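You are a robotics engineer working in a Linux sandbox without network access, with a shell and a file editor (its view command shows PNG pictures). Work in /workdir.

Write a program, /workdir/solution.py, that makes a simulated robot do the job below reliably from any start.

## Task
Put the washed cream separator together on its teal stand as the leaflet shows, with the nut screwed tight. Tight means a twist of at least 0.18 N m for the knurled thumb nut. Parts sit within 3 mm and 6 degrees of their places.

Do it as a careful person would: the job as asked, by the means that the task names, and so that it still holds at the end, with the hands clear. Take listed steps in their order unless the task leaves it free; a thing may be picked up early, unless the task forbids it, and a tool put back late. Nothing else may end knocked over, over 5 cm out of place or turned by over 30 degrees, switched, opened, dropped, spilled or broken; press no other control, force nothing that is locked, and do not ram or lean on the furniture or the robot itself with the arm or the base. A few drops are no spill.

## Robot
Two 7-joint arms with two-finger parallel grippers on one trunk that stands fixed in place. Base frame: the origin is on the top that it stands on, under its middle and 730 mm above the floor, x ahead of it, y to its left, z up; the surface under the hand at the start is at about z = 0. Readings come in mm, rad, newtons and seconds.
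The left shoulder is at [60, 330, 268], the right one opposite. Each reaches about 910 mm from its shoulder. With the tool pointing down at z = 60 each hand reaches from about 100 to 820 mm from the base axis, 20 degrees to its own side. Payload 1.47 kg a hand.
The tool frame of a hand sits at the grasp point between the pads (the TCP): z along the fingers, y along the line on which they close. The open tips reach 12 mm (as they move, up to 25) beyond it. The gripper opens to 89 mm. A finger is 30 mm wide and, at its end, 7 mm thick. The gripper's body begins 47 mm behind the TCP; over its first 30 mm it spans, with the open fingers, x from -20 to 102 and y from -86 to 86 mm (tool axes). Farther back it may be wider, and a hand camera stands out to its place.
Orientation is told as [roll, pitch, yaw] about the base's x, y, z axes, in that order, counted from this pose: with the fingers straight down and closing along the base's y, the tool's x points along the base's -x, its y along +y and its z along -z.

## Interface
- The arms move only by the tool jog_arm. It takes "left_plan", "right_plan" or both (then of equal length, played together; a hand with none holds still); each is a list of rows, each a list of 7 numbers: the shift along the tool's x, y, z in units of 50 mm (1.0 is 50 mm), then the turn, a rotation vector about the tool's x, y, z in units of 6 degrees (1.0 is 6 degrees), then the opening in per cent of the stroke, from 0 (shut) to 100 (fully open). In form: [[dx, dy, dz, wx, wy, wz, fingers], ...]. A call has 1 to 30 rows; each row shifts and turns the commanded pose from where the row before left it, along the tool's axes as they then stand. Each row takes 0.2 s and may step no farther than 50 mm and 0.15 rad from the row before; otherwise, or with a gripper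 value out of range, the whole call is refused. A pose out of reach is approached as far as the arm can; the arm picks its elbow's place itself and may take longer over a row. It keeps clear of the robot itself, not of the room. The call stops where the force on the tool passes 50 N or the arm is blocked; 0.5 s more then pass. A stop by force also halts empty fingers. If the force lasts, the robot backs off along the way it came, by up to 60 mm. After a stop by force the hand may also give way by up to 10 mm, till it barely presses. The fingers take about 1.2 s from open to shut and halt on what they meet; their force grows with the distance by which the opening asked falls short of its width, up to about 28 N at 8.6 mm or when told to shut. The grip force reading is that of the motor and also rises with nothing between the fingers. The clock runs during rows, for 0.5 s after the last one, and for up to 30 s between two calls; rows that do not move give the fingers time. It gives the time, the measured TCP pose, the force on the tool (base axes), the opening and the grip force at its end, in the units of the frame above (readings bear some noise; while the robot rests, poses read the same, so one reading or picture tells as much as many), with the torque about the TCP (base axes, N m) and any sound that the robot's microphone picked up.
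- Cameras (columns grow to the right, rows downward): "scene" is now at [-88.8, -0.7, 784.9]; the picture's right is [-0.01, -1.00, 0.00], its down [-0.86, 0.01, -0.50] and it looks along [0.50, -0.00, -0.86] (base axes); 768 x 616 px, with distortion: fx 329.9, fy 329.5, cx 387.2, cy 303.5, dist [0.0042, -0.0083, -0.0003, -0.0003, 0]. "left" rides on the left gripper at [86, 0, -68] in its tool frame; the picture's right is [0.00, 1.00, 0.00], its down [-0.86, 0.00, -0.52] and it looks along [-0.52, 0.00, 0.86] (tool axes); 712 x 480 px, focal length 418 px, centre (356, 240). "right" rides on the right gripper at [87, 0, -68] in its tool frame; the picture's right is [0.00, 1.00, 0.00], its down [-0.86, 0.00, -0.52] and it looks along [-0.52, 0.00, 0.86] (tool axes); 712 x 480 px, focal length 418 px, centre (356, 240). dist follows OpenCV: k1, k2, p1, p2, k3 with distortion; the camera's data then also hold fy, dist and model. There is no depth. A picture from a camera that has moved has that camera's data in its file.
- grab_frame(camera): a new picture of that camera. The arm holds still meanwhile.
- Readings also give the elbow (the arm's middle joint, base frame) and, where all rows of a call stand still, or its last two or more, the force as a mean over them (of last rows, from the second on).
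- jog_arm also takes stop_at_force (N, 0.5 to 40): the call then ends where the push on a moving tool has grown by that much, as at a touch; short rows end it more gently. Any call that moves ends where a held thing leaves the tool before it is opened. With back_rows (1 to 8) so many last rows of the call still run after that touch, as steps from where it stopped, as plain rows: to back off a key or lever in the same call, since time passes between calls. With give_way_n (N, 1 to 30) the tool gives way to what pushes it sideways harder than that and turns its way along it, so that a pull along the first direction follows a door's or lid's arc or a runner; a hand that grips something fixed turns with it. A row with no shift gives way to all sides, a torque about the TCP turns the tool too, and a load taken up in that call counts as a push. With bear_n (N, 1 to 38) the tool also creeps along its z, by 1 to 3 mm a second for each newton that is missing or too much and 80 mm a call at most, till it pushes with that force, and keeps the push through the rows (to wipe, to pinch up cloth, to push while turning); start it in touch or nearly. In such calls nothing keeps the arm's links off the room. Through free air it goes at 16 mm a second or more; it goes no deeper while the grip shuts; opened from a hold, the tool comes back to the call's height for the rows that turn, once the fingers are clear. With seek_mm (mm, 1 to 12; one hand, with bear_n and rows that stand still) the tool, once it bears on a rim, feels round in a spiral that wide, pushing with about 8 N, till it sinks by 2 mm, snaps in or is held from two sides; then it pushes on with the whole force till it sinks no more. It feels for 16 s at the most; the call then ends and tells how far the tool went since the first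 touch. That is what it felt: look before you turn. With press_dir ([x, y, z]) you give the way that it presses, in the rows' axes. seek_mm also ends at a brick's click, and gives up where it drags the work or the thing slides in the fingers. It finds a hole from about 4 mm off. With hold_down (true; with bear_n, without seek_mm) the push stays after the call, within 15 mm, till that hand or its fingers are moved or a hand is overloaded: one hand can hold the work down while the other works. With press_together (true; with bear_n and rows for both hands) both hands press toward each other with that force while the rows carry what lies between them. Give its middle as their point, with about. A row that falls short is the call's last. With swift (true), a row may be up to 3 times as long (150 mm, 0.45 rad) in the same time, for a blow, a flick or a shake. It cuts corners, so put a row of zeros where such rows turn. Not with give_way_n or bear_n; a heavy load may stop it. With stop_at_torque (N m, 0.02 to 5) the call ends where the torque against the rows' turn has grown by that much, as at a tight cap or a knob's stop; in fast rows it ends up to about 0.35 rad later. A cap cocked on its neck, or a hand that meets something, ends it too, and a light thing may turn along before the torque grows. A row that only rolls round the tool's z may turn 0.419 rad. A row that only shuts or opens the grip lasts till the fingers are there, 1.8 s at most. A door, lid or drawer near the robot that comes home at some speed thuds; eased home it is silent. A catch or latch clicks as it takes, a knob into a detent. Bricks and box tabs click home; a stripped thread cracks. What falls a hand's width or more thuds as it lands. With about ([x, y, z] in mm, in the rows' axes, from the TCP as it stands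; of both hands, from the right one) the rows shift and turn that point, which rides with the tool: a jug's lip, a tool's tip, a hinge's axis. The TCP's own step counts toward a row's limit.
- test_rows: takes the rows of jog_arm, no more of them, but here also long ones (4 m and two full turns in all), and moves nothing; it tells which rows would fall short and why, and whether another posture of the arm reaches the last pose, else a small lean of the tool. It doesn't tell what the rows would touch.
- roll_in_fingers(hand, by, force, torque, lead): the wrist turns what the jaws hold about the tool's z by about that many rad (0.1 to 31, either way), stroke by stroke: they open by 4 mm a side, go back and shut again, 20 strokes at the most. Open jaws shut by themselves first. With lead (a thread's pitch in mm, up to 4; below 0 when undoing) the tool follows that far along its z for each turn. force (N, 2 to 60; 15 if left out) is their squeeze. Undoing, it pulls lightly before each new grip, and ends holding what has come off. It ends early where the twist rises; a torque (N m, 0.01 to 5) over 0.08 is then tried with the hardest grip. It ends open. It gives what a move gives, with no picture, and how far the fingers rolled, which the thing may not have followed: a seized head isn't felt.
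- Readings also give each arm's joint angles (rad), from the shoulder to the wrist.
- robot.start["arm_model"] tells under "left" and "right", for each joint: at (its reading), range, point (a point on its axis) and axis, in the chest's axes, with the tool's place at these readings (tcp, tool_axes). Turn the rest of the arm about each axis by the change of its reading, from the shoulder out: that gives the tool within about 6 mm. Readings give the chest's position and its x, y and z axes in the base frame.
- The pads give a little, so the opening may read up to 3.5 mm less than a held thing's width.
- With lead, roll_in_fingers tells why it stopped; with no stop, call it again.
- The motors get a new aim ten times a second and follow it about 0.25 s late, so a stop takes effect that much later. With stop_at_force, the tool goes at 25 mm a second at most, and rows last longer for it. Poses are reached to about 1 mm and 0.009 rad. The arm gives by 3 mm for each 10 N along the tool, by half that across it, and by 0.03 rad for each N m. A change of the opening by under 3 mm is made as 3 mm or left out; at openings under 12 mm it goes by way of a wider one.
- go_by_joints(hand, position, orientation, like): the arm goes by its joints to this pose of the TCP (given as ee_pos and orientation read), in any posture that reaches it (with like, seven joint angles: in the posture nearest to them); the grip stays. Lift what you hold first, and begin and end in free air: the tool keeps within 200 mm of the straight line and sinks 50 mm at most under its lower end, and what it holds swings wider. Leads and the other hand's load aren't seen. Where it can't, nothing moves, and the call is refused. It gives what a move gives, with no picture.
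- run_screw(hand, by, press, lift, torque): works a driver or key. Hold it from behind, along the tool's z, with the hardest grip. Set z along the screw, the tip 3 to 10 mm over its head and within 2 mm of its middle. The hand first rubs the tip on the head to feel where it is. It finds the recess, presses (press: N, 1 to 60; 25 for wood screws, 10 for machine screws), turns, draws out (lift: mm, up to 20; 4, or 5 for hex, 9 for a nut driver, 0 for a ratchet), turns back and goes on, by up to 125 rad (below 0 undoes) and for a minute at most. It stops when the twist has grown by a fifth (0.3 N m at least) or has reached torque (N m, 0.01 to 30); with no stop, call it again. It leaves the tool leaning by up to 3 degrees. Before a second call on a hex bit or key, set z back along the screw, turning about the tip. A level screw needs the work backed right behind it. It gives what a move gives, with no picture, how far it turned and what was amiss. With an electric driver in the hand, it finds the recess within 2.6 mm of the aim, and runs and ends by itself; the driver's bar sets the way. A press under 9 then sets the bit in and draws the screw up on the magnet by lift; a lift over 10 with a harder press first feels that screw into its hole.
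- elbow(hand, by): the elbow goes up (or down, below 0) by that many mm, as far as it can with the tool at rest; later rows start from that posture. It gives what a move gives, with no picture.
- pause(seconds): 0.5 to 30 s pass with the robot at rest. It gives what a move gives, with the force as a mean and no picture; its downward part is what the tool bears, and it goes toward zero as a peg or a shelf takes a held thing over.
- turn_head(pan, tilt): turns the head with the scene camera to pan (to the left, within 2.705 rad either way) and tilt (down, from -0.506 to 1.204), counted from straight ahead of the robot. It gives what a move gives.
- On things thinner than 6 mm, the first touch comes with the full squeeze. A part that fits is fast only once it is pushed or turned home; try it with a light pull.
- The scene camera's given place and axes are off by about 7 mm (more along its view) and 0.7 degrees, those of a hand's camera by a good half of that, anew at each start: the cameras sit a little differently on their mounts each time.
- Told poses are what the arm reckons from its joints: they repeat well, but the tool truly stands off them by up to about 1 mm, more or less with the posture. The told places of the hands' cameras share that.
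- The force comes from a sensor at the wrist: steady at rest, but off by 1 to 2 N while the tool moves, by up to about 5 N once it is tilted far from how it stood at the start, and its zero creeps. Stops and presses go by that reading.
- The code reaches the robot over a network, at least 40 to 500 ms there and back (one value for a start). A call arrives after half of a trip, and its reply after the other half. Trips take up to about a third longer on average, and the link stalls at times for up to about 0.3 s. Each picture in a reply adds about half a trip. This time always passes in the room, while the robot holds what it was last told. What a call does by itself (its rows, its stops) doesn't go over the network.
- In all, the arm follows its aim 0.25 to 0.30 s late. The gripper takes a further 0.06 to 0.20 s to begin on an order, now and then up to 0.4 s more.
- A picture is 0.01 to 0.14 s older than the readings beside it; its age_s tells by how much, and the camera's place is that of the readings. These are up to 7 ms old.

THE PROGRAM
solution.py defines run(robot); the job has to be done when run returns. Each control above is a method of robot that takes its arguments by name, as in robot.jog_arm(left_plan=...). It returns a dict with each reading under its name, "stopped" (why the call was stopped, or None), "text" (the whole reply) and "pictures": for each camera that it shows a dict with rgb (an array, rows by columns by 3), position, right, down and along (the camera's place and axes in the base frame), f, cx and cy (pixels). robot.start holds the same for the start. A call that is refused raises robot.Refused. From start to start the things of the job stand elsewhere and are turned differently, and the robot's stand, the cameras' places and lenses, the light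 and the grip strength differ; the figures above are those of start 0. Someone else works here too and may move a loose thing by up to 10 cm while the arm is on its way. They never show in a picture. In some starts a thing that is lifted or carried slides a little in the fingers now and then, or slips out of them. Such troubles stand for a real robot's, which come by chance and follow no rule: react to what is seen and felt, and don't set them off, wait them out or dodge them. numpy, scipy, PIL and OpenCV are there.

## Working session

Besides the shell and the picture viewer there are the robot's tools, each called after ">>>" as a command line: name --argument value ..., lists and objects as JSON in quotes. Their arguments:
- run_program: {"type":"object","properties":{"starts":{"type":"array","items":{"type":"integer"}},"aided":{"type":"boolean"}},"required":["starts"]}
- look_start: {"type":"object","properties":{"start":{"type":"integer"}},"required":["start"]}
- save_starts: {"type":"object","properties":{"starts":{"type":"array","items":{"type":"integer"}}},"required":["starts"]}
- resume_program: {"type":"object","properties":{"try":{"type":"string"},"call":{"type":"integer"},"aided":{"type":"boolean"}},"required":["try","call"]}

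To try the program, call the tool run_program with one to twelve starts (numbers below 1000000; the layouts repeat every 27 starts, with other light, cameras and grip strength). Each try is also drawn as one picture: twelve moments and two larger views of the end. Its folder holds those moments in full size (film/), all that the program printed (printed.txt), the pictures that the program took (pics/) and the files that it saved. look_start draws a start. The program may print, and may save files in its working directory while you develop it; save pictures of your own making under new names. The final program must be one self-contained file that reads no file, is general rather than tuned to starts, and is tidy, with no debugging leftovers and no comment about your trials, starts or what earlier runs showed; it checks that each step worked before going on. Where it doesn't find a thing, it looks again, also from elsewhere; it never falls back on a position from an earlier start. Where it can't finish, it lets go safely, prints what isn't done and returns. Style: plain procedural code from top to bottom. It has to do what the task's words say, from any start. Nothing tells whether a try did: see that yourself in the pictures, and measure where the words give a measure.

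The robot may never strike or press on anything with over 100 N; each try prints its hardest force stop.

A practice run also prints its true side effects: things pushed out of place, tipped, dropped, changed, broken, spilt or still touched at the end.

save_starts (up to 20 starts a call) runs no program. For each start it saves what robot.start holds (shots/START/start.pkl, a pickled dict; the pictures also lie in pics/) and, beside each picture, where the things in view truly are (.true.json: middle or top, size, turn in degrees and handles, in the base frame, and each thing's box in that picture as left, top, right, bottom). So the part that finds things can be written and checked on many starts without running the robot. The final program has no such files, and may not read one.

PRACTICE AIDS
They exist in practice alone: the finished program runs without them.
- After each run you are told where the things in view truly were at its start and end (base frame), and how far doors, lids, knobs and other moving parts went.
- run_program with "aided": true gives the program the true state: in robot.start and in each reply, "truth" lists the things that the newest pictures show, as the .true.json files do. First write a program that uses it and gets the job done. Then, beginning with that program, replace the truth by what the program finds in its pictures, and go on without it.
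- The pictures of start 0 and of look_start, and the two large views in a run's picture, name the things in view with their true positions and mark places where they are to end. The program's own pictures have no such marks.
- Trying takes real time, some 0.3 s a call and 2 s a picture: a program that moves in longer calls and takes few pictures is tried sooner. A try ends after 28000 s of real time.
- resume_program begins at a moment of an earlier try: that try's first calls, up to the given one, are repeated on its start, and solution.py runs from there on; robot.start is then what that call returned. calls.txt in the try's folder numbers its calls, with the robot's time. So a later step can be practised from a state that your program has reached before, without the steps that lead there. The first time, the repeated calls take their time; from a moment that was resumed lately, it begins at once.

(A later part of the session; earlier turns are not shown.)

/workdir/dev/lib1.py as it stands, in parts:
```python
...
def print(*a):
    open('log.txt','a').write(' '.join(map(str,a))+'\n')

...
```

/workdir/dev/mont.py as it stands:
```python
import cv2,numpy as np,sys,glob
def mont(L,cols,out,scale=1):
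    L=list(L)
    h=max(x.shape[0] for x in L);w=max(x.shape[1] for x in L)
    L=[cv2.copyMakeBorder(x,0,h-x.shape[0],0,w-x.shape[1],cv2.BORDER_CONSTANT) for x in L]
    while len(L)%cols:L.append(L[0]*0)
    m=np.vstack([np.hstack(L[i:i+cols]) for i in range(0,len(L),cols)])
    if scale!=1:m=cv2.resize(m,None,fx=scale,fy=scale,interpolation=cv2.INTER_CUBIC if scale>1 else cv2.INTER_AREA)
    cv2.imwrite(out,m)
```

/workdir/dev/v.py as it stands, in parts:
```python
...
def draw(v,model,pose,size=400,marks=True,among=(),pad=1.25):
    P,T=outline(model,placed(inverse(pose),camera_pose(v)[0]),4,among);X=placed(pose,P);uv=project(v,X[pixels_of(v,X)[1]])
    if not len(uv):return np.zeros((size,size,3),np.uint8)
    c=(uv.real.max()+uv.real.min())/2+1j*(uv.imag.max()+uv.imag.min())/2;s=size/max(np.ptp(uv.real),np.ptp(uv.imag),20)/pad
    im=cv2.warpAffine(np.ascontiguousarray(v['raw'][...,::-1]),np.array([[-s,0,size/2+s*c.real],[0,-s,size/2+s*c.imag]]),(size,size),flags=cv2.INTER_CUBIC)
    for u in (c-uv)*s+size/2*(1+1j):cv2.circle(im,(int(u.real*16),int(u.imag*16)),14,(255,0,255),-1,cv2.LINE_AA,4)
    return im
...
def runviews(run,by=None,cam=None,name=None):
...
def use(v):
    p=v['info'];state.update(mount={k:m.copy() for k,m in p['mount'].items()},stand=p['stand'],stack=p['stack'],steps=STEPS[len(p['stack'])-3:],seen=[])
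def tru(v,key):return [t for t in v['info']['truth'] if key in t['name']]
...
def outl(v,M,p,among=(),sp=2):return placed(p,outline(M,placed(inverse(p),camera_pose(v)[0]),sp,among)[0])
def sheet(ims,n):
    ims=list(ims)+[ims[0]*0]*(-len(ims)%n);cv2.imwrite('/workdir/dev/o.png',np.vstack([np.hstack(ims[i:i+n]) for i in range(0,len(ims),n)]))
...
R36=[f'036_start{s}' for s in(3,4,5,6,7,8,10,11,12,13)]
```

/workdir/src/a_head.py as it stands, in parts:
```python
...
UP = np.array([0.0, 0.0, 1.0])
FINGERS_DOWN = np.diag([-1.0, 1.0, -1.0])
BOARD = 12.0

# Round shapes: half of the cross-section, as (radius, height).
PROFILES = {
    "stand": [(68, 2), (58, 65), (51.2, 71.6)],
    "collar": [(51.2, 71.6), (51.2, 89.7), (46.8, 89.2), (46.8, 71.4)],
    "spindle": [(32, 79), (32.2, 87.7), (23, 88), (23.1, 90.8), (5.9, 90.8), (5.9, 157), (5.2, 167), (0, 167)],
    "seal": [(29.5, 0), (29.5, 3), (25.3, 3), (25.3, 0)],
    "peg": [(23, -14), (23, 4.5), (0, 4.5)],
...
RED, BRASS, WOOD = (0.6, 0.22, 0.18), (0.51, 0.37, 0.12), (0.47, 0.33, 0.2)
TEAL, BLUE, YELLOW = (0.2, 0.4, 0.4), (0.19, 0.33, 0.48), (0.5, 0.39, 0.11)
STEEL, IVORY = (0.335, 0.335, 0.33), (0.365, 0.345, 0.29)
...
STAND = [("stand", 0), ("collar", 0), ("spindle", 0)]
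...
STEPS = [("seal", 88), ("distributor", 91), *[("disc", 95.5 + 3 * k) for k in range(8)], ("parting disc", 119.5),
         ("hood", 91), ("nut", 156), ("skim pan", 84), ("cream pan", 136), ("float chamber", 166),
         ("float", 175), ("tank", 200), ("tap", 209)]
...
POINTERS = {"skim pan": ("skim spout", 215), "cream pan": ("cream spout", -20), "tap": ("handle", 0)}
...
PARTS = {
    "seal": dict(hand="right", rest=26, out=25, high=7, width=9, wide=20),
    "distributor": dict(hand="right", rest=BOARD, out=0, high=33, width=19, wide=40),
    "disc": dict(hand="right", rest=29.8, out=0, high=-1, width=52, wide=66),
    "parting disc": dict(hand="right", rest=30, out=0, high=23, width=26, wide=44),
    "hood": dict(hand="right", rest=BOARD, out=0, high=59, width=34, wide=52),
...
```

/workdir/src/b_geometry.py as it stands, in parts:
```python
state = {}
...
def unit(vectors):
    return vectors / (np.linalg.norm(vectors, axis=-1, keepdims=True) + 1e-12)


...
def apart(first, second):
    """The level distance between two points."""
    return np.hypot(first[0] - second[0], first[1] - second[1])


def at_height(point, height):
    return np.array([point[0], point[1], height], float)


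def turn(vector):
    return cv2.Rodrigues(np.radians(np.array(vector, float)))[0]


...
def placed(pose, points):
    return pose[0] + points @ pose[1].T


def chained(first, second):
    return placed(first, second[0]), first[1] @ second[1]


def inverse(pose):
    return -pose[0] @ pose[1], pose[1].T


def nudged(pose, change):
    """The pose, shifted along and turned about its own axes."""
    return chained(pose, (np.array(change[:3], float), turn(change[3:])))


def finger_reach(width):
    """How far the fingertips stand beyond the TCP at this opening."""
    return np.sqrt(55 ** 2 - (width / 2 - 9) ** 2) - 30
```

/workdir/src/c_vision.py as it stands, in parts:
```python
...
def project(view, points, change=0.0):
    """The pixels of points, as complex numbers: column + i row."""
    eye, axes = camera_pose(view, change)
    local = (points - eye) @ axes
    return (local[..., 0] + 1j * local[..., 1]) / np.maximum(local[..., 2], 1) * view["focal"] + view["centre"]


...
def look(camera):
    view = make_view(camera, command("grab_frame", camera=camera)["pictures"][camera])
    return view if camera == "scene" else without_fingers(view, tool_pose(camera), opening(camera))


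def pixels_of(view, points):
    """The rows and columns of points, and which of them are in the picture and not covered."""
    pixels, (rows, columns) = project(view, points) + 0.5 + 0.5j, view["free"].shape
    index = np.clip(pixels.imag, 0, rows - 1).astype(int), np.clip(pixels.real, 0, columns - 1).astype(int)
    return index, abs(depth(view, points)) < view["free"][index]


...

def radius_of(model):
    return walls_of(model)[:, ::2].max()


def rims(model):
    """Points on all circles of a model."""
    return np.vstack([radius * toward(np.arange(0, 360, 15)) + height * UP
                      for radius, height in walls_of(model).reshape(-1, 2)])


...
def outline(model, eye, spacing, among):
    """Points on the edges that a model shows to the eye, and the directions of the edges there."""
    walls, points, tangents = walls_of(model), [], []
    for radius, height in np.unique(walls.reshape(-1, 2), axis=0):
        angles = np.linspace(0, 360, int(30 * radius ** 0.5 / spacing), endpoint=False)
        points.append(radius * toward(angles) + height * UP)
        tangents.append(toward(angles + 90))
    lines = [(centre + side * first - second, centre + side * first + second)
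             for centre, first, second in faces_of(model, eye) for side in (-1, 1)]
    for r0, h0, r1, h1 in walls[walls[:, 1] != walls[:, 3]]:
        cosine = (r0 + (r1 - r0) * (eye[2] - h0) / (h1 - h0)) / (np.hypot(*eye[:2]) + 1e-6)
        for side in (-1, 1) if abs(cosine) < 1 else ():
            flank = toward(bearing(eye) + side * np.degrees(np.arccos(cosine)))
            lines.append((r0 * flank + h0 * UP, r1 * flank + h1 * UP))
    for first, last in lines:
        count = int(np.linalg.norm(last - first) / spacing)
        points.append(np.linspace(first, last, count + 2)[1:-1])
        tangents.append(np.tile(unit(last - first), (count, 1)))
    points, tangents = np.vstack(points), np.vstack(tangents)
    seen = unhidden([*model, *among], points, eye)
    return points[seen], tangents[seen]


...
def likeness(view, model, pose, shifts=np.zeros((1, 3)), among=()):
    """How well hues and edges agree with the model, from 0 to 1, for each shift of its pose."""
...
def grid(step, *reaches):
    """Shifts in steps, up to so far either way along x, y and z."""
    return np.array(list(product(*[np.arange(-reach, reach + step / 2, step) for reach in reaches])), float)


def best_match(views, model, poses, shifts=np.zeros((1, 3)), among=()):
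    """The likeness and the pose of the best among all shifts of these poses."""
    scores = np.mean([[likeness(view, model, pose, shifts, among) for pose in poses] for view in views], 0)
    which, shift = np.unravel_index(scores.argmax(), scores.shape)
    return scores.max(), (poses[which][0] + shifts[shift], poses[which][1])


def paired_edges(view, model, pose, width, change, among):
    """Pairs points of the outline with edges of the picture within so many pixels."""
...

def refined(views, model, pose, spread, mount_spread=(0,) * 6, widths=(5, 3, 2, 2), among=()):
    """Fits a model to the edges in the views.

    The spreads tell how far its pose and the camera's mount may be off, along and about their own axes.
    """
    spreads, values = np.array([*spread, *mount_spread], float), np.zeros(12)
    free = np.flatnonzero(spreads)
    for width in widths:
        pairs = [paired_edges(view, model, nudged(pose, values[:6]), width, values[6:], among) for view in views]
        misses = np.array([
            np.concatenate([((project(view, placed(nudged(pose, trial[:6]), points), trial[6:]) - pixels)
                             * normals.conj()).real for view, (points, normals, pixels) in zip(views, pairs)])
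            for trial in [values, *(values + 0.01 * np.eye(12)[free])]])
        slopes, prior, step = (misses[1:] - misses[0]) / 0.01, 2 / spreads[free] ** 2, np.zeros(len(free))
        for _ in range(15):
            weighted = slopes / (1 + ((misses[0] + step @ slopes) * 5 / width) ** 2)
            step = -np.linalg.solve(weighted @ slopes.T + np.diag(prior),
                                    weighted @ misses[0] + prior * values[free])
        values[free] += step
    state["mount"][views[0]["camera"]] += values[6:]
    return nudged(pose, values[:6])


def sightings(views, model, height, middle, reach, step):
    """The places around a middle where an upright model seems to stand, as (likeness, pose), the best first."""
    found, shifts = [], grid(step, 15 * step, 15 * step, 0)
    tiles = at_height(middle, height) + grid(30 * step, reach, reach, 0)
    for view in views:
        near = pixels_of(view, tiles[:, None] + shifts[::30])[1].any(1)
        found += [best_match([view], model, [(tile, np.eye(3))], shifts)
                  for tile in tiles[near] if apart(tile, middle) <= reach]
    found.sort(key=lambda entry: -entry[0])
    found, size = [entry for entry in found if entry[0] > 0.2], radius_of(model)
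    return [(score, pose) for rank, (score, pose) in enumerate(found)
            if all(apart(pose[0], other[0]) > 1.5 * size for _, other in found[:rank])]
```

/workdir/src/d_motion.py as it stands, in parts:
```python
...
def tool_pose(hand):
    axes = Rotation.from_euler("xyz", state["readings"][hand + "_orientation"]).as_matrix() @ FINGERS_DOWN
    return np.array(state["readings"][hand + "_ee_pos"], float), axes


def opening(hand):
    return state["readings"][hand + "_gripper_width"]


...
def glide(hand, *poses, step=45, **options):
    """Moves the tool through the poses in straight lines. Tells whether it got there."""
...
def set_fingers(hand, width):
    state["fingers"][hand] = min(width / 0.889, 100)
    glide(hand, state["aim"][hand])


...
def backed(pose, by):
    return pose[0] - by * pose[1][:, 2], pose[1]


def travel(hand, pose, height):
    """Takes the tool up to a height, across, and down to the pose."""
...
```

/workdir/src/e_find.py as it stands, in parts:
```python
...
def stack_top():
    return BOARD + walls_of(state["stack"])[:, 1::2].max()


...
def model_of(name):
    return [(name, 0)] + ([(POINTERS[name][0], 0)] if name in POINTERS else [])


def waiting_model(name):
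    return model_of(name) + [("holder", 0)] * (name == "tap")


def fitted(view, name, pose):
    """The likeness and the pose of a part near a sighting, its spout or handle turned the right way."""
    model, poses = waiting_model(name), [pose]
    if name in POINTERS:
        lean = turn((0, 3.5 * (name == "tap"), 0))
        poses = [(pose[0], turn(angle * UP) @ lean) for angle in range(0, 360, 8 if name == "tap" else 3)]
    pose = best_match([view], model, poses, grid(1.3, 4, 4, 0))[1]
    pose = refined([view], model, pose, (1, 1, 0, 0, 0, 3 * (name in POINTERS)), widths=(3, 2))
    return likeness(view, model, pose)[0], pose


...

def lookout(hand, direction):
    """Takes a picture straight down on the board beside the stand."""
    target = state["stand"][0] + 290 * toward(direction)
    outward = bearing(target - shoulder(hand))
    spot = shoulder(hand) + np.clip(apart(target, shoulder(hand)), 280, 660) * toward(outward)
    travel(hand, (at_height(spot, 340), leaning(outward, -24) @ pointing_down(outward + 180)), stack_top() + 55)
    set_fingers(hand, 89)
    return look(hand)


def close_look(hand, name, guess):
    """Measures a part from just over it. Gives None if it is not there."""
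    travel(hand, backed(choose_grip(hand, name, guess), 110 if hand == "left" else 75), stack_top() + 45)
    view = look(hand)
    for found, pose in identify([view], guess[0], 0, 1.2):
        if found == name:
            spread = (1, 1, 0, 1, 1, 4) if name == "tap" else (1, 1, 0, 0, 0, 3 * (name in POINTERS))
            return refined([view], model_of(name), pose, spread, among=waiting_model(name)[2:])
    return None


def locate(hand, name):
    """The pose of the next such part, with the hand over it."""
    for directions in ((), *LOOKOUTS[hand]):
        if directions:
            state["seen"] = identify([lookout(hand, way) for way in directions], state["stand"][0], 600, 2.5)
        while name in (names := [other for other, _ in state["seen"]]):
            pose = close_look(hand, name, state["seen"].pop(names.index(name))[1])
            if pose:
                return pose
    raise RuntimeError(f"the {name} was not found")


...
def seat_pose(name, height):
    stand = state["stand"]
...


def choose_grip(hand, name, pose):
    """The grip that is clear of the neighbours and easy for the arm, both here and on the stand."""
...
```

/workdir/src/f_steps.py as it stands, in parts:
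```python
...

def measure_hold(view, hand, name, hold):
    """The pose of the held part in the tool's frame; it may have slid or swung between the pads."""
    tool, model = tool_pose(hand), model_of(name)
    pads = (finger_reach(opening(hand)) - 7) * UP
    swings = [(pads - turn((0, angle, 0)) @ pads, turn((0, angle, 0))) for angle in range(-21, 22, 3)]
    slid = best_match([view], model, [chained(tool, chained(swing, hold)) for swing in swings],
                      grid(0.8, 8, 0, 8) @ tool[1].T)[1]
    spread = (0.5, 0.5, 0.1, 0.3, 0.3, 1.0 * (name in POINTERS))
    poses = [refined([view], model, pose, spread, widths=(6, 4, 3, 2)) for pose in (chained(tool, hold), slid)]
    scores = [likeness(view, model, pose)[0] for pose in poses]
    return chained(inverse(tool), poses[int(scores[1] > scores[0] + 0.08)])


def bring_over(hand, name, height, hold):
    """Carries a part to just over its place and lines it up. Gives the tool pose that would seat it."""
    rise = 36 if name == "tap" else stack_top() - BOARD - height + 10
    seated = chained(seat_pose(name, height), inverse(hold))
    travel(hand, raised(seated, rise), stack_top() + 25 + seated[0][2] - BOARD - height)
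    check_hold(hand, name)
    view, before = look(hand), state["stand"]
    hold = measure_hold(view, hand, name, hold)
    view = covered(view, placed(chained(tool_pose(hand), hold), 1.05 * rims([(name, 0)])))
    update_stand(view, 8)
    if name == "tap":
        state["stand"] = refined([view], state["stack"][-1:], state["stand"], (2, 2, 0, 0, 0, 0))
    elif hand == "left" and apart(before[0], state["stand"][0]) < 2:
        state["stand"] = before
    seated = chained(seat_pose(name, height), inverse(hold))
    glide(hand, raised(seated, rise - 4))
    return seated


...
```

```bash
cd /workdir; cat > dev/insp.py <<'E'
import sys,glob,collections,numpy as np
S=collections.defaultdict(list)
for d in sorted(sum([glob.glob(f'/workdir/runs/{x}*') for x in sys.argv[1].split(',')],[])):
    for l in open(d+'/log.txt'):
        w=l.split()
        if w[0]=='#':name=' '.join(w[2:w.index('clock')-1])
        if w[0]=='*' and w[2]=='inspect' and '<' in l:
            q=l.split('<')[1].replace('>','').replace('t','').replace('y','').split();S[name].append([float(x) for x in q[:6]])
np.set_printoptions(suppress=True,precision=2,linewidth=200)
for k,a in S.items():a=np.array(a);print(f'{k:14}{len(a):3} xy<={np.hypot(a[:,0],a[:,1]).max():.1f} z {a[:,2].min()}..{a[:,2].max()} mean {a[:,2].mean():.1f} tilt<={a[:,3].max()} yaw<={abs(a[:,4]).max()} score>={a[:,5].min()}')
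E
python dev/insp.py 036
cat > dev/t1.py <<'E'
exec(open('/workdir/dev/v.py').read())
for run in R36:
    o=''
    for v in runviews(run,by=['inspect'],name=['skim pan','cream pan','float chamber','tank']):
        use(v);name=v['info']['name'];h=dict(STEPS)[name];M=[(name,h)];S=state['stand']
        p=refined([v],M,best_match([v],M,[S],grid(1,5,5,0))[1],(1,1,0,0,0,0))
        A=state['stack'][3:]+M;b=refined([v],STAND,best_match([v],STAND,[S],grid(1,3,3,0),among=A)[1],(1,1,0,0,0,0),among=A)
        o+=f" {name[:5]} {(p[0]-S[0])[:2].round(1)} st{(b[0]-S[0])[:2].round(1)}"
        if name=='float chamber':o+=f" T{(tru(v,'chamber')[0]['centre']-S[0])[:2].round(1)} Ts{(tru(v,'stand')[0]['centre']-S[0])[:2].round(1)}"
    print(run[9:],o)
E
python dev/t1.py
```

```text
seal           10 xy<=2.2 z -1.8..2.1 mean 0.3 tilt<=1.5 yaw<=0.0 score>=0.77
distributor    10 xy<=2.1 z -2.7..0.0 mean -1.7 tilt<=2.2 yaw<=0.0 score>=0.61
disc           80 xy<=2.3 z -2.5..3.8 mean 0.7 tilt<=1.6 yaw<=0.0 score>=0.59
parting disc   10 xy<=1.9 z -2.3..1.6 mean -0.5 tilt<=0.8 yaw<=0.0 score>=0.64
hood           10 xy<=1.3 z -0.9..0.2 mean -0.3 tilt<=0.9 yaw<=0.0 score>=0.68
nut            10 xy<=2.6 z -2.1..-0.1 mean -1.4 tilt<=0.8 yaw<=0.0 score>=0.56
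skim pan       10 xy<=1.0 z -0.9..0.1 mean -0.4 tilt<=0.3 yaw<=1.2 score>=0.44
cream pan      10 xy<=1.6 z -1.3..0.3 mean -0.2 tilt<=0.5 yaw<=0.9 score>=0.42
float chamber  10 xy<=1.0 z -0.7..0.2 mean -0.2 tilt<=0.3 yaw<=0.0 score>=0.68
float          10 xy<=2.8 z -1.7..0.1 mean -0.9 tilt<=1.6 yaw<=0.0 score>=0.66
tank           10 xy<=2.2 z -0.9..-0.0 mean -0.4 tilt<=0.2 yaw<=0.0 score>=0.55
tap             2 xy<=2.2 z -0.0..1.1 mean 0.6 tilt<=0.9 yaw<=1.5 score>=0.56
3  skim  [ 0.6 -0.1] st[0.1 0.1] cream [ 0.4 -0.7] st[-0.1 -0. ] float [0.5 0.1] st[0.4 0. ] T[-0.3  0.5] Ts[-0.3  0.5] tank [0.4 0. ] st[0.5 0.2]
4  skim  [0.6 0.1] st[0.4 0.2] cream [ 0.1 -1.3] st[-0.2 -0.1] float [-0.  -0.6] st[ 0.1 -0.3] T[ 0.1 -0.8] Ts[0.1 0.2] tank [-0.5 -1.9] st[0.5 0.1]
5  skim  [ 0.1 -0.4] st[-0.3 -0.3] cream [0.9 0.1] st[ 0.3 -0.1] float [0.5 0.2] st[ 0.4 -0.3] T[ 0.4 -0.2] Ts[-0.6 -0.2] tank [ 1.  -0.1] st[ 0.6 -0.2]
6  skim  [-0.2  0.4] st[0.4 0. ] cream [0.6 0.2] st[ 0.1 -0. ] float [-0.2  0.4] st[-0.1 -0.1] T[ 0.6 -0.2] Ts[ 0.6 -0.2] tank [-0.2  0. ] st[ 0.  -0.2]
7  skim  [0.3 0.1] st[0.2 0.2] cream [-0.1 -0.8] st[ 0.  -0.1] float [0.1 0.7] st[ 0.1 -0.2] T[0.4 0.8] Ts[ 0.4 -0.2] tank [ 1.2 -1.5] st[-0.1  0.4]
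8  skim  [ 0.5 -0.1] st[0.  0.1] cream [ 0.1 -0.5] st[-0.2 -0.3] float [ 0.1 -0.4] st[-0.2 -0.2] T[ 0.6 -1.1] Ts[-0.4 -0.1] tank [ 0.4 -1.1] st[-0.4 -0. ]
10  skim  [-0.1  0.3] st[-0.3  0.1] cream [ 0.6 -0. ] st[ 0.4 -0.1] float [ 1.  -0.5] st[ 0.4 -0.1] T[ 0.5 -0.5] Ts[0.5 0.5] tank [0.9 0.1] st[-0.3  0. ]
11  skim  [-0.2  0.1] st[-0.3  0.1] cream [0.3 0.3] st[ 0.  -0.2] float [ 0.7 -0. ] st[-0.4 -0.2] T[0.4 0.3] Ts[0.4 0.3] tank [ 0.7 -2.4] st[-0.   0.3]
12  skim  [-0.2  0.4] st[0.1 0.7] cream [ 0.1 -1.6] st[-0.4 -0.2] float [ 0.4 -0. ] st[-0.5  0.6] T[-0.2 -0.6] Ts[-0.2  0.4] tank [-0.4 -0.7] st[0.6 0.5]
13  skim  [0.2 0.3] st[-0.1  0.4] cream [-0.3 -1.2] st[-0.3 -0.5] float [-0.8 -1. ] st[-0.3 -0.2] T[-0.8 -1.5] Ts[-0.8 -0.5] tank [ 0.4 -0.4] st[0.1 0.5]
```

```bash
cd /workdir; sed -i 's/RED, BRASS, WOOD = .*/RED, BRASS, WOOD = (0.57, 0.24, 0.19), (0.51, 0.37, 0.12), (0.45, 0.335, 0.215)/; s/(0.19, 0.33, 0.48)/(0.21, 0.33, 0.46)/; s/STEEL, IVORY = .*/STEEL, IVORY = (0.343, 0.337, 0.32), (0.36, 0.345, 0.295)/' src/a_head.py
cat > dev/t1.py <<'E'
exec(open('/workdir/dev/v.py').read())
ims=[]
for run in R36:
    v=runviews(run,by=['inspect'],name=['float'])[0]
    use(v);name='float';h=dict(STEPS)[name];M=[(name,h)];S=state['stand'];A=state['stack']
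    p=refined([v],M,best_match([v],M,[S],grid(1,5,5,0),among=A)[1],(1,1,0,0,0,0),among=A)
    print(run[9:],(p[0]-S[0])[:2].round(1),end=' | ')
    if len(ims)<4:ims.append(draw(v,M,p,330,among=A,pad=1.6))
for run in R36[:4]:ims.append(cv2.resize(runviews(run,by=['bring_over'],name=['float'])[0]['raw'][:,116:596,::-1],(330,330)))
for name in('distributor','disc','hood','nut'):
    v=runviews(R36[4],by=['inspect'],name=[name])[-1];use(v);ims.append(draw(v,state['stack']+[state['steps'][0]],state['stand'],330,pad=1.05))
sheet(ims,4)
E
python dev/t1.py;  W=200 python dev/sum.py 036 'float 1' | grep -v '>>'
```

```text
3 [ 0.2 -0.6] | 4 [ 0.4 -0.3] | 5 [-0.   0.1] | 6 [ 0.3 -0.3] | 7 [ 0.4 -0.1] | 8 [-0.   0.3] | 10 [-0.3 -0.4] | 11 [-0.2  0.4] | 12 [-0.3  0.6] | 13 [0.7 0.3] |   383 float 175: v0.62 h<0.3 -0.4 26.2 t0.3 0.41 t213.5 I<-1.8 0.8 -1.2 t1.2 y0.0> 0.66 T[428,-51,96] z[12,179] t0 y135
  409 float 175: v0.65 h<0.0 -0.1 26.5 t0.0 0.53 t213.5 I<-1.8 1.1 -1.0 t0.7 y-0.0> 0.74 T[457,-80,195] z[187,203] t0 y135
  382 float 175: v0.75 h<0.3 0.3 26.4 t0.3 0.56 t213.4 I<-0.9 0.8 -0.1 t0.7 y0.0> 0.72 T[452,-91,96] z[12,179] t0 y135
  384 float 175: v0.68 h<-0.4 -0.1 26.4 t0.1 0.44 t213.3 I<0.9 1.0 0.1 t1.1 y0.0> 0.72 T[425,-69,96] z[12,179] t0 y133
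  381 float 175: v0.70 h<0.1 -0.4 26.0 t0.1 0.54 t212.9 I<-1.9 0.9 -1.6 t0.5 y-0.0> 0.71 T[453,-80,96] z[12,179] t0 y135
  395 float 175: v0.69 h<-0.1 0.0 26.1 t0.1 0.57 t212.8 I<-1.8 2.1 -1.7 t0.5 y-0.0> 0.74 T[432,-62,96] z[12,179] t0 y137
  379 float 175: v0.67 h<-0.0 -0.6 26.1 t0.4 0.55 t212.9 I<-1.0 0.6 -0.7 t1.5 y0.0> 0.72 T[431,-61,96] z[12,179] t0 y135
  400 float 175: v0.68 h<-0.2 -0.1 26.2 t0.1 0.52 t213.0 I<0.2 -0.4 -0.3 t0.7 y-0.0> 0.71 T[456,-94,195] z[187,203] t0 y134
  385 float 175: v0.67 h<-0.6 -0.0 26.2 t0.2 0.54 t213.2 I<-1.2 0.7 -1.7 t1.6 y-0.0> 0.71 T[425,-72,96] z[12,179] t0 y133
  400 float 175: v0.68 h<-0.2 0.1 26.6 t0.0 0.49 t213.2 I<-1.6 1.1 -0.8 t0.3 y-0.0> 0.72 T[419,-61,195] z[187,203] t0 y133
```

View /workdir/dev/o.png

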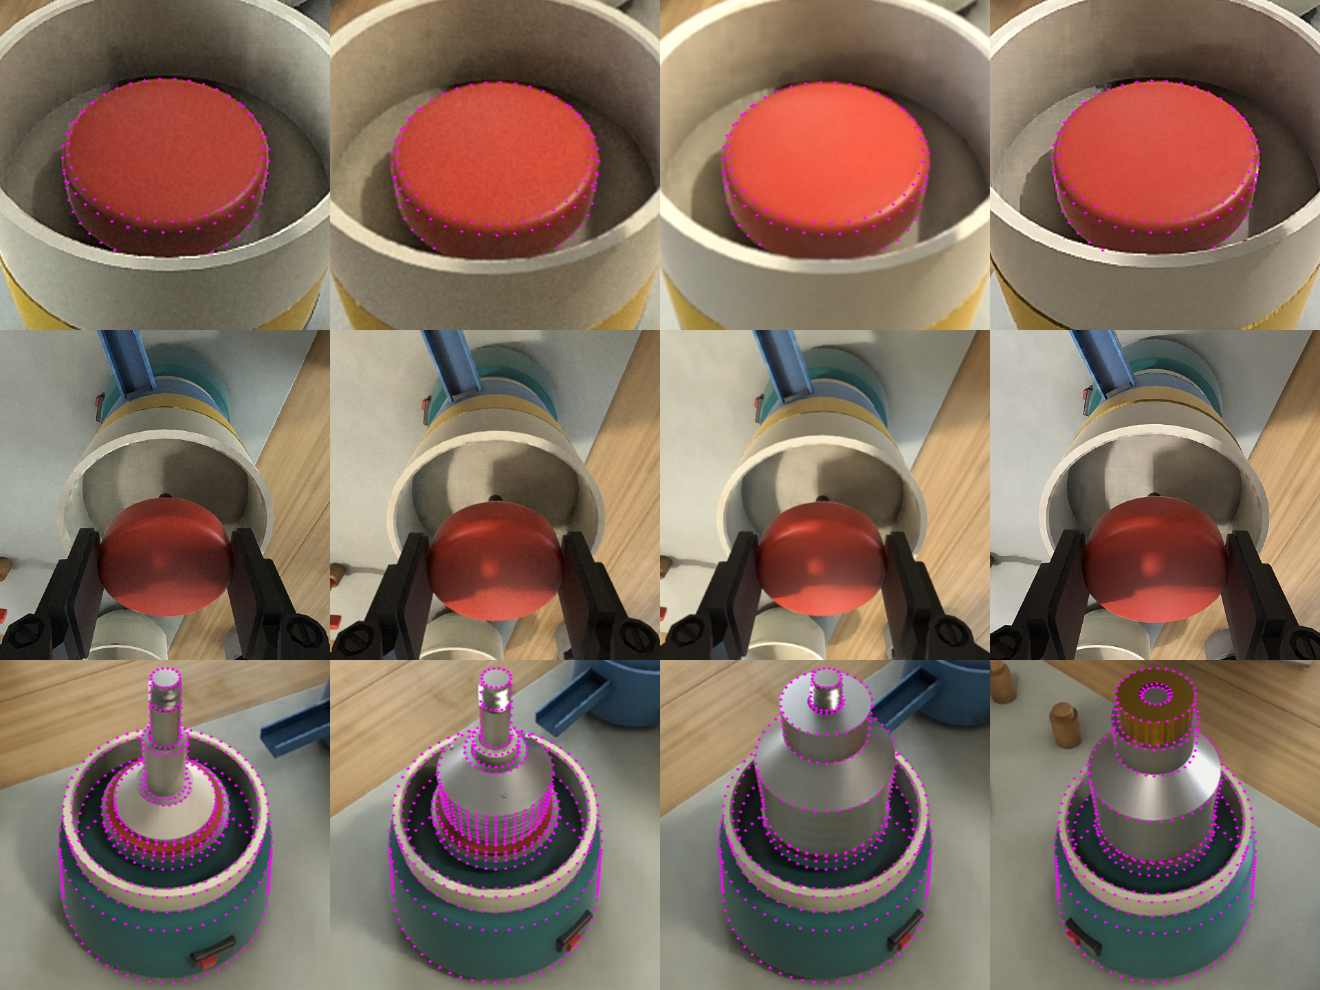

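```bash
cd /workdir; python - <<'E'
p='src/c_vision.py';s=open(p).read()
s=s.replace('''    for radius, height in np.unique(walls.reshape(-1, 2), axis=0):
        angles''','''    for radius, height in corners_of(walls):
        angles''')
s=s.replace('''def radius_of(model):''','''def corners_of(walls):
    """The ends of walls, but for those where one runs smoothly into the next."""
    slopes = unit(walls[:, 2:] - walls[:, :2])
    smooth = (walls[1:, :2] == walls[:-1, 2:]).all(1) & ((slopes[1:] * slopes[:-1]).sum(1) > 0.99)
    return sorted(set(map(tuple, walls.reshape(-1, 2))) - set(map(tuple, walls[1:][smooth, :2])))


def radius_of(model):''')
old=s[s.index('def refined'):s.index('def sightings')]
new='''def refined(views, model, pose, spread, mount_spread=(0,) * 6, widths=(5, 3, 2, 2), among=(), pivot=None):
    """Fits a model to the edges in the views.

    The spreads tell how far its pose and the camera's mount may be off, along and about their axes.
    """
    spreads, values = np.array([*spread, *mount_spread], float), np.zeros(12)
    free = np.flatnonzero(spreads)

    def misses(trial, pairs):
        return np.concatenate([
            ((project(view, placed(nudged(pose, trial[:6], pivot), points), trial[6:]) - pixels) * normals.conj()).real
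            for view, (points, normals, pixels) in zip(views, pairs)])

    for width in widths:
        pairs = [paired_edges(view, model, nudged(pose, values[:6], pivot), width, values[6:], among)
                 for view in views]
        miss, prior, step = misses(values, pairs), 2 / spreads[free] ** 2, np.zeros(len(free))
        slopes = np.array([misses(trial, pairs) - miss for trial in values + 0.01 * np.eye(12)[free]]) / 0.01
        for _ in range(15):
            weighted = slopes / (1 + ((miss + step @ slopes) * 5 / width) ** 2)
            step = -np.linalg.solve(weighted @ slopes.T + np.diag(prior), weighted @ miss + prior * values[free])
        values[free] += step
    state["mount"][views[0]["camera"]] += values[6:]
    return nudged(pose, values[:6], pivot)


def plainest(view, model, poses, among=()):
    """The likeness and the pose of the first of these poses, unless a later one is clearly more alike."""
    scores = np.array([likeness(view, model, pose, among=among)[0] for pose in poses])
    best = np.argmax(scores - 0.05 * np.arange(len(poses)))
    return scores[best], poses[best]


'''
s=s.replace(old,new)
open(p,'w').write(s)
p='src/b_geometry.py';s=open(p).read()
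old=s[s.index('def nudged'):s.index('def finger_reach')]
s=s.replace(old,'''def nudged(pose, change, pivot=None):
    """The pose, shifted along and turned about its own axes, or those of a pivot."""
    pivot = pivot or pose
    return chained(chained(pivot, (np.array(change[:3], float), turn(change[3:]))), chained(inverse(pivot), pose))


''')
open(p,'w').write(s)

p='src/e_find.py';s=open(p).read()
old=s[s.index('def fitted'):s.index('def lookout')]
new='''def with_bearing(view, name, pose):
    """The pose of a part, turned about the vertical till its spout or handle is where the view shows it."""
    if name in POINTERS:
        body, pointer = model_of(name)
        for angles in (np.arange(-180, 180, 3), np.arange(-6, 6.1, 0.5)):
            poses = [(pose[0], turn(angle * UP) @ pose[1]) for angle in angles]
            score, turned = best_match([view], [pointer], poses, among=[body])
            pose = turned if score > 0.15 else pose
    return pose


def fitted(view, name, pose):
    """The likeness and the pose of a waiting part near a sighting."""
    model = waiting_model(name)
    if name == "tap":
        leanings = [(pose[0], turn(angle * UP) @ turn((0, 3.5, 0))) for angle in range(0, 360, 8)]
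        pose = best_match([view], model, leanings, grid(1.3, 4, 4, 0))[1]
        pose = refined([view], model[:2], pose, (1, 1, 0, 0.5, 0.5, 4), among=model[2:])
    else:
        pose = with_bearing(view, name, refined([view], model[:1], pose, LEVEL, widths=(3, 2, 2)))
    return likeness(view, model, pose)[0], pose


def identify(views, middle, reach, step):
    """The parts that wait around a middle, as (name, pose). Where several would fit, the most alike is taken."""
    waiting, found, parts = [name for name, _ in state["steps"]], [], []
    for name in set(waiting):
        body = [piece for piece in waiting_model(name) if piece[0] in PROFILES]
        for rest in {PARTS[name]["rest"], BOARD}:
            for _, pose in sightings(views, body, rest, middle, reach, step)[:waiting.count(name) + 3]:
                showing = [view for view in views if pixels_of(view, placed(pose, rims(body)))[1].mean() > 0.6]
                fits = sorted((fitted(view, name, pose) for view in showing), key=lambda fit: -fit[0])
                if fits and fits[0][0] > 0.47 and apart(pose[0], state["stand"][0]) > 60 + radius_of(body):
                    found.append((np.mean([score for score, _ in fits[:2]]), name, fits[0][1]))
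    state["scores"] = []
    for score, name, pose in sorted(found, key=lambda entry: -entry[0]):
        alone = all(apart(pose[0], place[0]) > radius_of(model_of(name)) + radius_of(model_of(other)) - 8
                    for other, place in parts)
        if score > 0.33 and alone and name in waiting:
            waiting.remove(name)
            parts.append((name, pose))
            state["scores"].append(score)
    return parts


'''
s=s.replace(old,new)
old=s[s.index('def close_look'):s.index('def locate')]
new='''def close_look(hand, name, guess):
    """Measures a part from just over it. Gives None if it is not there."""
    spot, axes = backed(choose_grip(hand, name, guess), 75)
    if hand == "left":
        spot = at_height(guess[0], spot[2] + 25) + 35 * axes[:, 0]
    travel(hand, (spot, axes), stack_top() + 45)
    set_fingers(hand, 89)
    return dict(identify([look(hand)], guess[0], 0, 1.2)).get(name)


'''
s=s.replace(old,new)
open(p,'w').write(s)
p='src/a_head.py';s=open(p).read()
s=s.replace("BOARD = 12.0\n","BOARD = 12.0\nLEVEL = (1.5, 1.5, 0, 0, 0, 0)\n")
open(p,'w').write(s)
p='src/d_motion.py';s=open(p).read()
s=s.replace('''    state["fingers"][hand] = min(width / 0.889, 100)
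    glide(hand, state["aim"][hand])''','''    state["fingers"][hand] = min(width / 0.889, 100)
    if abs(opening(hand) - width) > 1:
        glide(hand, state["aim"][hand])''')
open(p,'w').write(s)

p='src/f_steps.py';s=open(p).read()
old=s[s.index('def measure_hold'):s.index('def bring_over')]
new='''def measure_hold(view, hand, name, hold):
    """The pose of the held part in the tool's frame; it may have swung or slid between the pads."""
    tool, model = tool_pose(hand), model_of(name)[:2 if name == "tap" else 1]
    pads, gripped = backed(tool, 7 - finger_reach(opening(hand))), chained(tool, hold)
    swings = [nudged(gripped, (0, 0, 0, 0, angle, 0), pads) for angle in np.arange(-21, 22, 1.5)]
    slides = (grid(0.8, 8, 0, 4) + (0, 0, 4)) @ tool[1].T
    guesses = gripped, best_match([view], model, swings)[1], best_match([view], model, swings, slides)[1]
    poses = [refined([view], model, guess, (0.4, 0.3, 0.1, 0.2, 0.6, 0.3), widths=(6, 4, 3, 2), pivot=pads)
             for guess in guesses]
    state["holds"] = [(likeness(view, model, pose)[0], chained(inverse(tool), pose)) for pose in poses]
    pose = plainest(view, model, poses)[1]
    return chained(inverse(tool), pose if name == "tap" else with_bearing(view, name, pose))


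'''
s=s.replace(old,new)
open(p,'w').write(s)
E
cat >> dev/v.py <<'E'
def usehand(v):
    use(v);T=v['tool'];h=v['camera'];state['readings']={h+'_gripper_width':v['info']['w'],h+'_ee_pos':T[0],h+'_orientation':Rotation.from_matrix(T[1]@FINGERS_DOWN).as_euler('xyz')}
np.set_printoptions(suppress=True,precision=1,linewidth=200)
E
cat > dev/t1.py <<'E'
exec(open('/workdir/dev/v.py').read())
ims=[]
for name in('tap','tank','distributor','hood'):
  for run in R36:
    v=runviews(run,by=['bring_over'],name=[name])[0];usehand(v);T=v['tool'];h=dict(STEPS)[name];M=model_of(name)
    rise=36 if name=='tap' else stack_top()-BOARD-h+10
    L=[l for l in open(f'runs/{run}/log.txt') if ' pick ' in l and int(l.split()[1])<v['info']['n']][-1];w=L.split('<')[1].split()
    h0=(np.array([float(x) for x in w[:3]]),T[1].T@seat_pose(name,h)[1])
    r=measure_hold(v,v['camera'],name,h0);p=chained(T,r)
    print(name[:4],run[9:],*[f"| {s:.2f}{'*' if np.allclose(q[0],r[0]) else ' '}{q[0]-h0[0]} {Rotation.from_matrix(q[1]@h0[1].T).as_rotvec(degrees=True)[:2]}" for i,(s,q) in enumerate(state['holds']) if i==0 or np.linalg.norm(q[0]-state['holds'][0][1][0])>.6])
    if name=='tap':ims.append(draw(v,M,p,300,pad=1.1))
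sheet(ims,5)
E
rm dev/o.png; python dev/t1.py
```

```text
tap 3 | 0.72*[ 1.5 -0.3 -0.2] [0.  0.9] | 0.74 [ 2.5 -0.3 -0.4] [0.  1.6] | 0.73 [ 1.5 -0.3  2.5] [0.1 2.9]
tap 4 | 0.67 [ 0.2 -0.2 -0. ] [0.1 0.1] | 0.80*[-2.3 -0.4  6. ] [0.1 2.1]
tap 5 | 0.56 [ 0.1 -0.1 -0. ] [-0.  0.] | 0.65 [-1.8 -0.2  0.2] [ 0.  -1.2] | 0.73*[-5.1 -0.1  8.5] [ 0.  -2.9]
tap 6 | 0.65*[ 0.9  0.5 -0.1] [-0.   0.4] | 0.61 [-18.4   0.2   0.5] [ -0.  -11.8] | 0.74 [1.5 0.5 2.8] [-0.1  1.7]
tap 7 | 0.70*[ 0.4 -0.  -0.1] [0.  0.2] | 0.76 [-2.1 -0.1  5.3] [ 0. -4.]
tap 8 | 0.61*[ 0.6  0.2 -0.1] [0.  0.3] | 0.67 [-1.9  0.3  5.6] [-0.1  0.2]
tap 10 | 0.60*[ 0.3 -0.1 -0.1] [-0.   0.2]
tap 11 | 0.68*[ 0.1 -0.  -0. ] [0. 0.] | 0.76 [-2.4 -0.1  5.4] [ 0.  -4.2]
tap 12 | 0.69*[ 1.   0.6 -0.1] [-0.1  0.6] | 0.73 [ 4.3  0.6 -0.6] [-0.1  2.6] | 0.72 [1.4 0.3 5.4] [-0.1 -4.3]
tap 13 | 0.70*[ 1.2 -0.2 -0.1] [0.  0.6] | 0.69 [-4.  -0.2  0.5] [ 0.  -2.7] | 0.69 [-4.  -0.2  0.5] [ 0.  -2.7]
tank 3 | 0.52*[-0.3  1.3  0.6] [-0.4 -0.3] | 0.48 [-1.3  0.4  2.2] [ 0.1 -0.6]
tank 4 | 0.48*[1.2 1.4 0.4] [-0.3  0.4] | 0.40 [-0.8  0.2  3.1] [ 0.1 -0.7]
tank 5 | 0.53*[-0.4  0.9  0.3] [-0.2  0.1] | 0.56 [-0.9  0.4  1.5] [0.  0.1]
tank 6 | 0.49*[0.7 1.1 0.2] [-0.2 -0. ] | 0.29 [-1.4 -0.1 -0.2] [ 0.1 -1.7] | 0.49 [-0.5  0.4  1.5] [ 0.1 -1.4]
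tank 7 | 0.28 [-0.3  0.9  0.3] [-0.2  0. ] | 0.31 [-1.4  0.5  0.1] [-0.  -1.2] | 0.42*[-2.8  0.4  3.9] [ 0.  -2.6]
tank 8 | 0.51*[0.7 1.2 0.5] [-0.4  0.5] | 0.51 [-0.7  0.3  2.3] [ 0.1 -0.4]
tank 10 | 0.60*[0.4 1.  0.1] [-0.1 -0.3] | 0.48 [-1.  -0.1  2.2] [ 0.1 -0.6]
tank 11 | 0.15 [-0.6  0.4  0.1] [-0.1 -0.1] | 0.20 [-2.3  0.4  0.1] [-0.1 -1.8] | 0.35*[-3.4  0.1  7.2] [ 0.  -1.1]
tank 12 | 0.22 [-0.1 -0.3 -0.2] [ 0.2 -0.4] | 0.22 [ 1.3 -0.1 -0.1] [0.1 1.3] | 0.37*[0.2 0.1 3. ] [ 0.1 -1.1]
tank 13 | 0.57*[-0.2  0.4 -0.1] [ 0.1 -0.3] | 0.56 [-0.3  0.1  0.5] [ 0.2 -0.2]
dist 3 | 0.71*[-0.2  0.  -0. ] [ 0.  -0.3] | 0.72 [-0.5  0.   0.8] [-0.   0.1]
dist 4 | 0.71*[-0.3  0.3 -0. ] [ 0.  -0.6] | 0.75 [-1.1  0.2  1.6] [0.  0.4]
dist 5 | 0.71*[-0.  -0.2 -0. ] [ 0.1 -0.3]
dist 6 | 0.71*[0.5 0.4 0. ] [ 0.  -0.5] | 0.76 [0.2 0.4 0.8] [ 0.1 -0.1]
dist 7 | 0.65*[-0.3 -0.1 -0. ] [ 0.  -0.1] | 0.63 [-0.6 -0.1  0.8] [0.  0.5]
dist 8 | 0.71*[-0.4 -0.  -0. ] [ 0.  -0.3] | 0.67 [-0.7 -0.   0.8] [0.1 0.2]
dist 10 | 0.62*[ 0.3 -0.   0. ] [ 0.  -0.7] | 0.71 [-0.4 -0.   1.6] [0.  0.2]
dist 11 | 0.68*[-0.3  0.1 -0. ] [-0.  -0.4] | 0.72 [-0.7  0.1  0.8] [0.  0.1]
dist 12 | 0.72*[-0.  -0.1  0. ] [-0.  -0.8] | 0.71 [-0.7 -0.   1.6] [0.  0.2]
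dist 13 | 0.73*[-0.2 -0.2  0. ] [ 0.1 -0.4]
hood 3 | 0.68*[-0.5  0.1 -0.1] [ 0.  -0.4] | 0.73 [-1.2  0.1  2.5] [0.  0.4]
hood 4 | 0.74*[-0.2  0.2  0. ] [0. 0.] | 0.74 [-0.4  0.2  0.8] [0.  0.3]
hood 5 | 0.75*[ 0.1 -0.4  0. ] [-0.  -0.1]
hood 6 | 0.75*[-0.2  0.2  0. ] [ 0.1 -0.1] | 0.76 [-0.4  0.2  0.8] [0.1 0.2]
hood 7 | 0.82*[-0.1 -0.2 -0. ] [0.  0.2]
hood 8 | 0.78*[ 0.1 -0.2  0. ] [ 0.1 -0.6]
hood 10 | 0.78*[0.1 0.  0. ] [-0.1  0.1]
hood 11 | 0.77*[-0.2  0.4  0. ] [-0.1  0.1] | 0.76 [-0.5  0.4  0.8] [-0.1  0.3]
hood 12 | 0.66*[-0.5 -0.2 -0. ] [0.1 0.1]
hood 13 | 0.77*[-0.4 -0.1  0. ] [ 0.1 -0.2] | 0.79 [-0.6 -0.1  0.8] [0.  0.1]
```

View /workdir/dev/o.png

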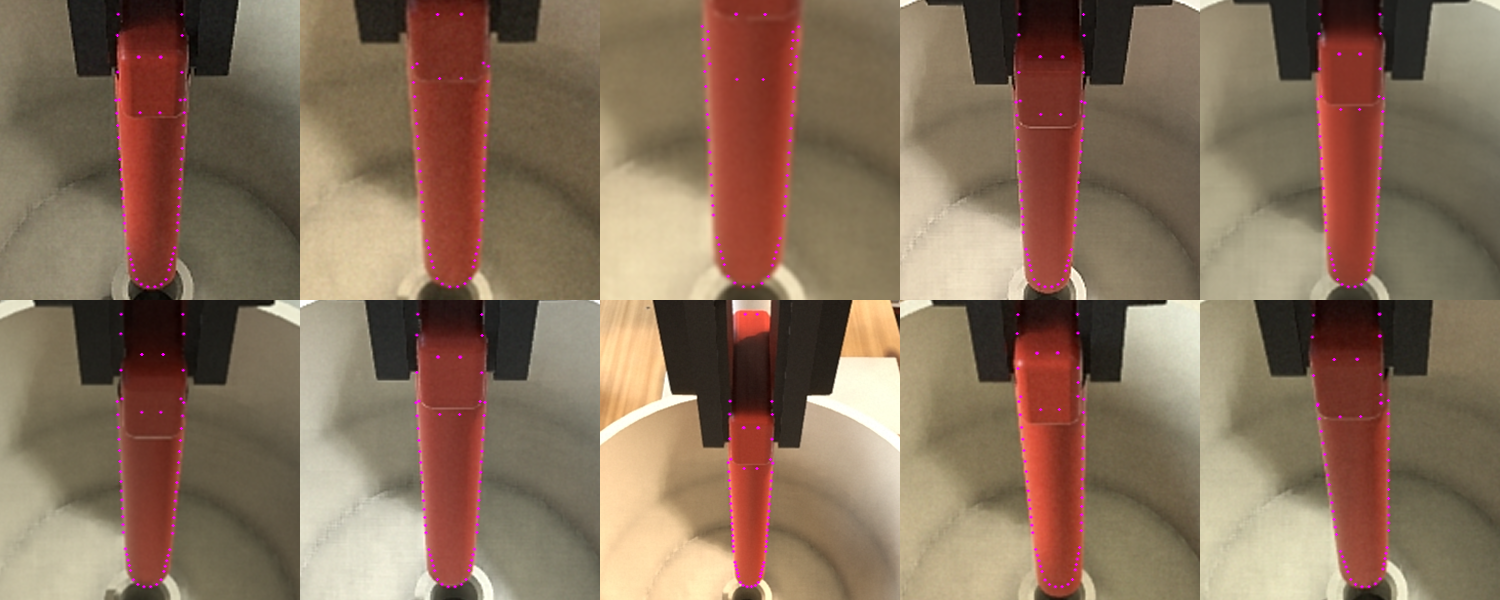

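```bash
cd /workdir; grep -h calibrate runs/036_start{7,11,12,10}/log.txt; cat > dev/t1.py <<'E'
exec(open('/workdir/dev/v.py').read())
ims=[];name='tank'
for s in(7,11,12,10):
    run=f'036_start{s}'
    v=runviews(run,by=['bring_over'],name=[name])[0];usehand(v);T=v['tool'];h=dict(STEPS)[name];M=model_of(name)
    L=[l for l in open(f'runs/{run}/log.txt') if ' pick ' in l and int(l.split()[1])<v['info']['n']][-1];w=L.split('<')[1].split()
    h0=(np.array([float(x) for x in w[:3]]),T[1].T@seat_pose(name,h)[1])
    r=measure_hold(v,v['camera'],name,h0);p=chained(T,r)
    im=np.ascontiguousarray(v['raw'][...,::-1])
    for q,c in((chained(T,h0),(255,0,0)),(p,(255,0,255))):
        for u in project(v,outl(v,M,q)):cv2.circle(im,(int(u.real*16),int(u.imag*16)),16,c,-1,cv2.LINE_AA,4)
    ims.append(cv2.resize(im[:,:440],None,fx=1.3,fy=1.3))
sheet(ims,2)
E
rm dev/o.png; python dev/t1.py
```

```text
* 20 calibrate [1.81, -2.07, 4.24, -0.1, -0.18, 0.11] <424.2 -70.7 12.0 t0.0 y0.0>
* 316 calibrate [-0.12, -3.17, -8.55, -0.09, 0.2, 0.03] <424.6 -71.8 12.0 t0.0 y0.0>
* 20 calibrate [-2.26, -2.52, 5.31, 0.36, 0.33, -0.01] <456.6 -80.4 12.0 t0.0 y0.0>
* 320 calibrate [1.11, -5.83, 12.65, 0.37, -0.21, 0.0] <456.6 -80.3 12.0 t0.0 y0.0>
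* 20 calibrate [-2.53, -3.7, 2.57, -0.26, -0.66, -0.11] <451.2 -91.6 12.0 t0.0 y0.0>
* 313 calibrate [-2.35, -4.52, -1.74, -0.14, -0.38, 0.67] <452.2 -91.4 12.0 t0.0 y0.0>
* 20 calibrate [0.28, -2.08, -1.0, -0.0, -0.07, -0.43] <427.6 -51.4 12.0 t0.0 y0.0>
* 315 calibrate [-0.84, 0.36, 5.69, -0.02, -0.18, -0.36] <427.5 -51.5 12.0 t0.0 y0.0>
```

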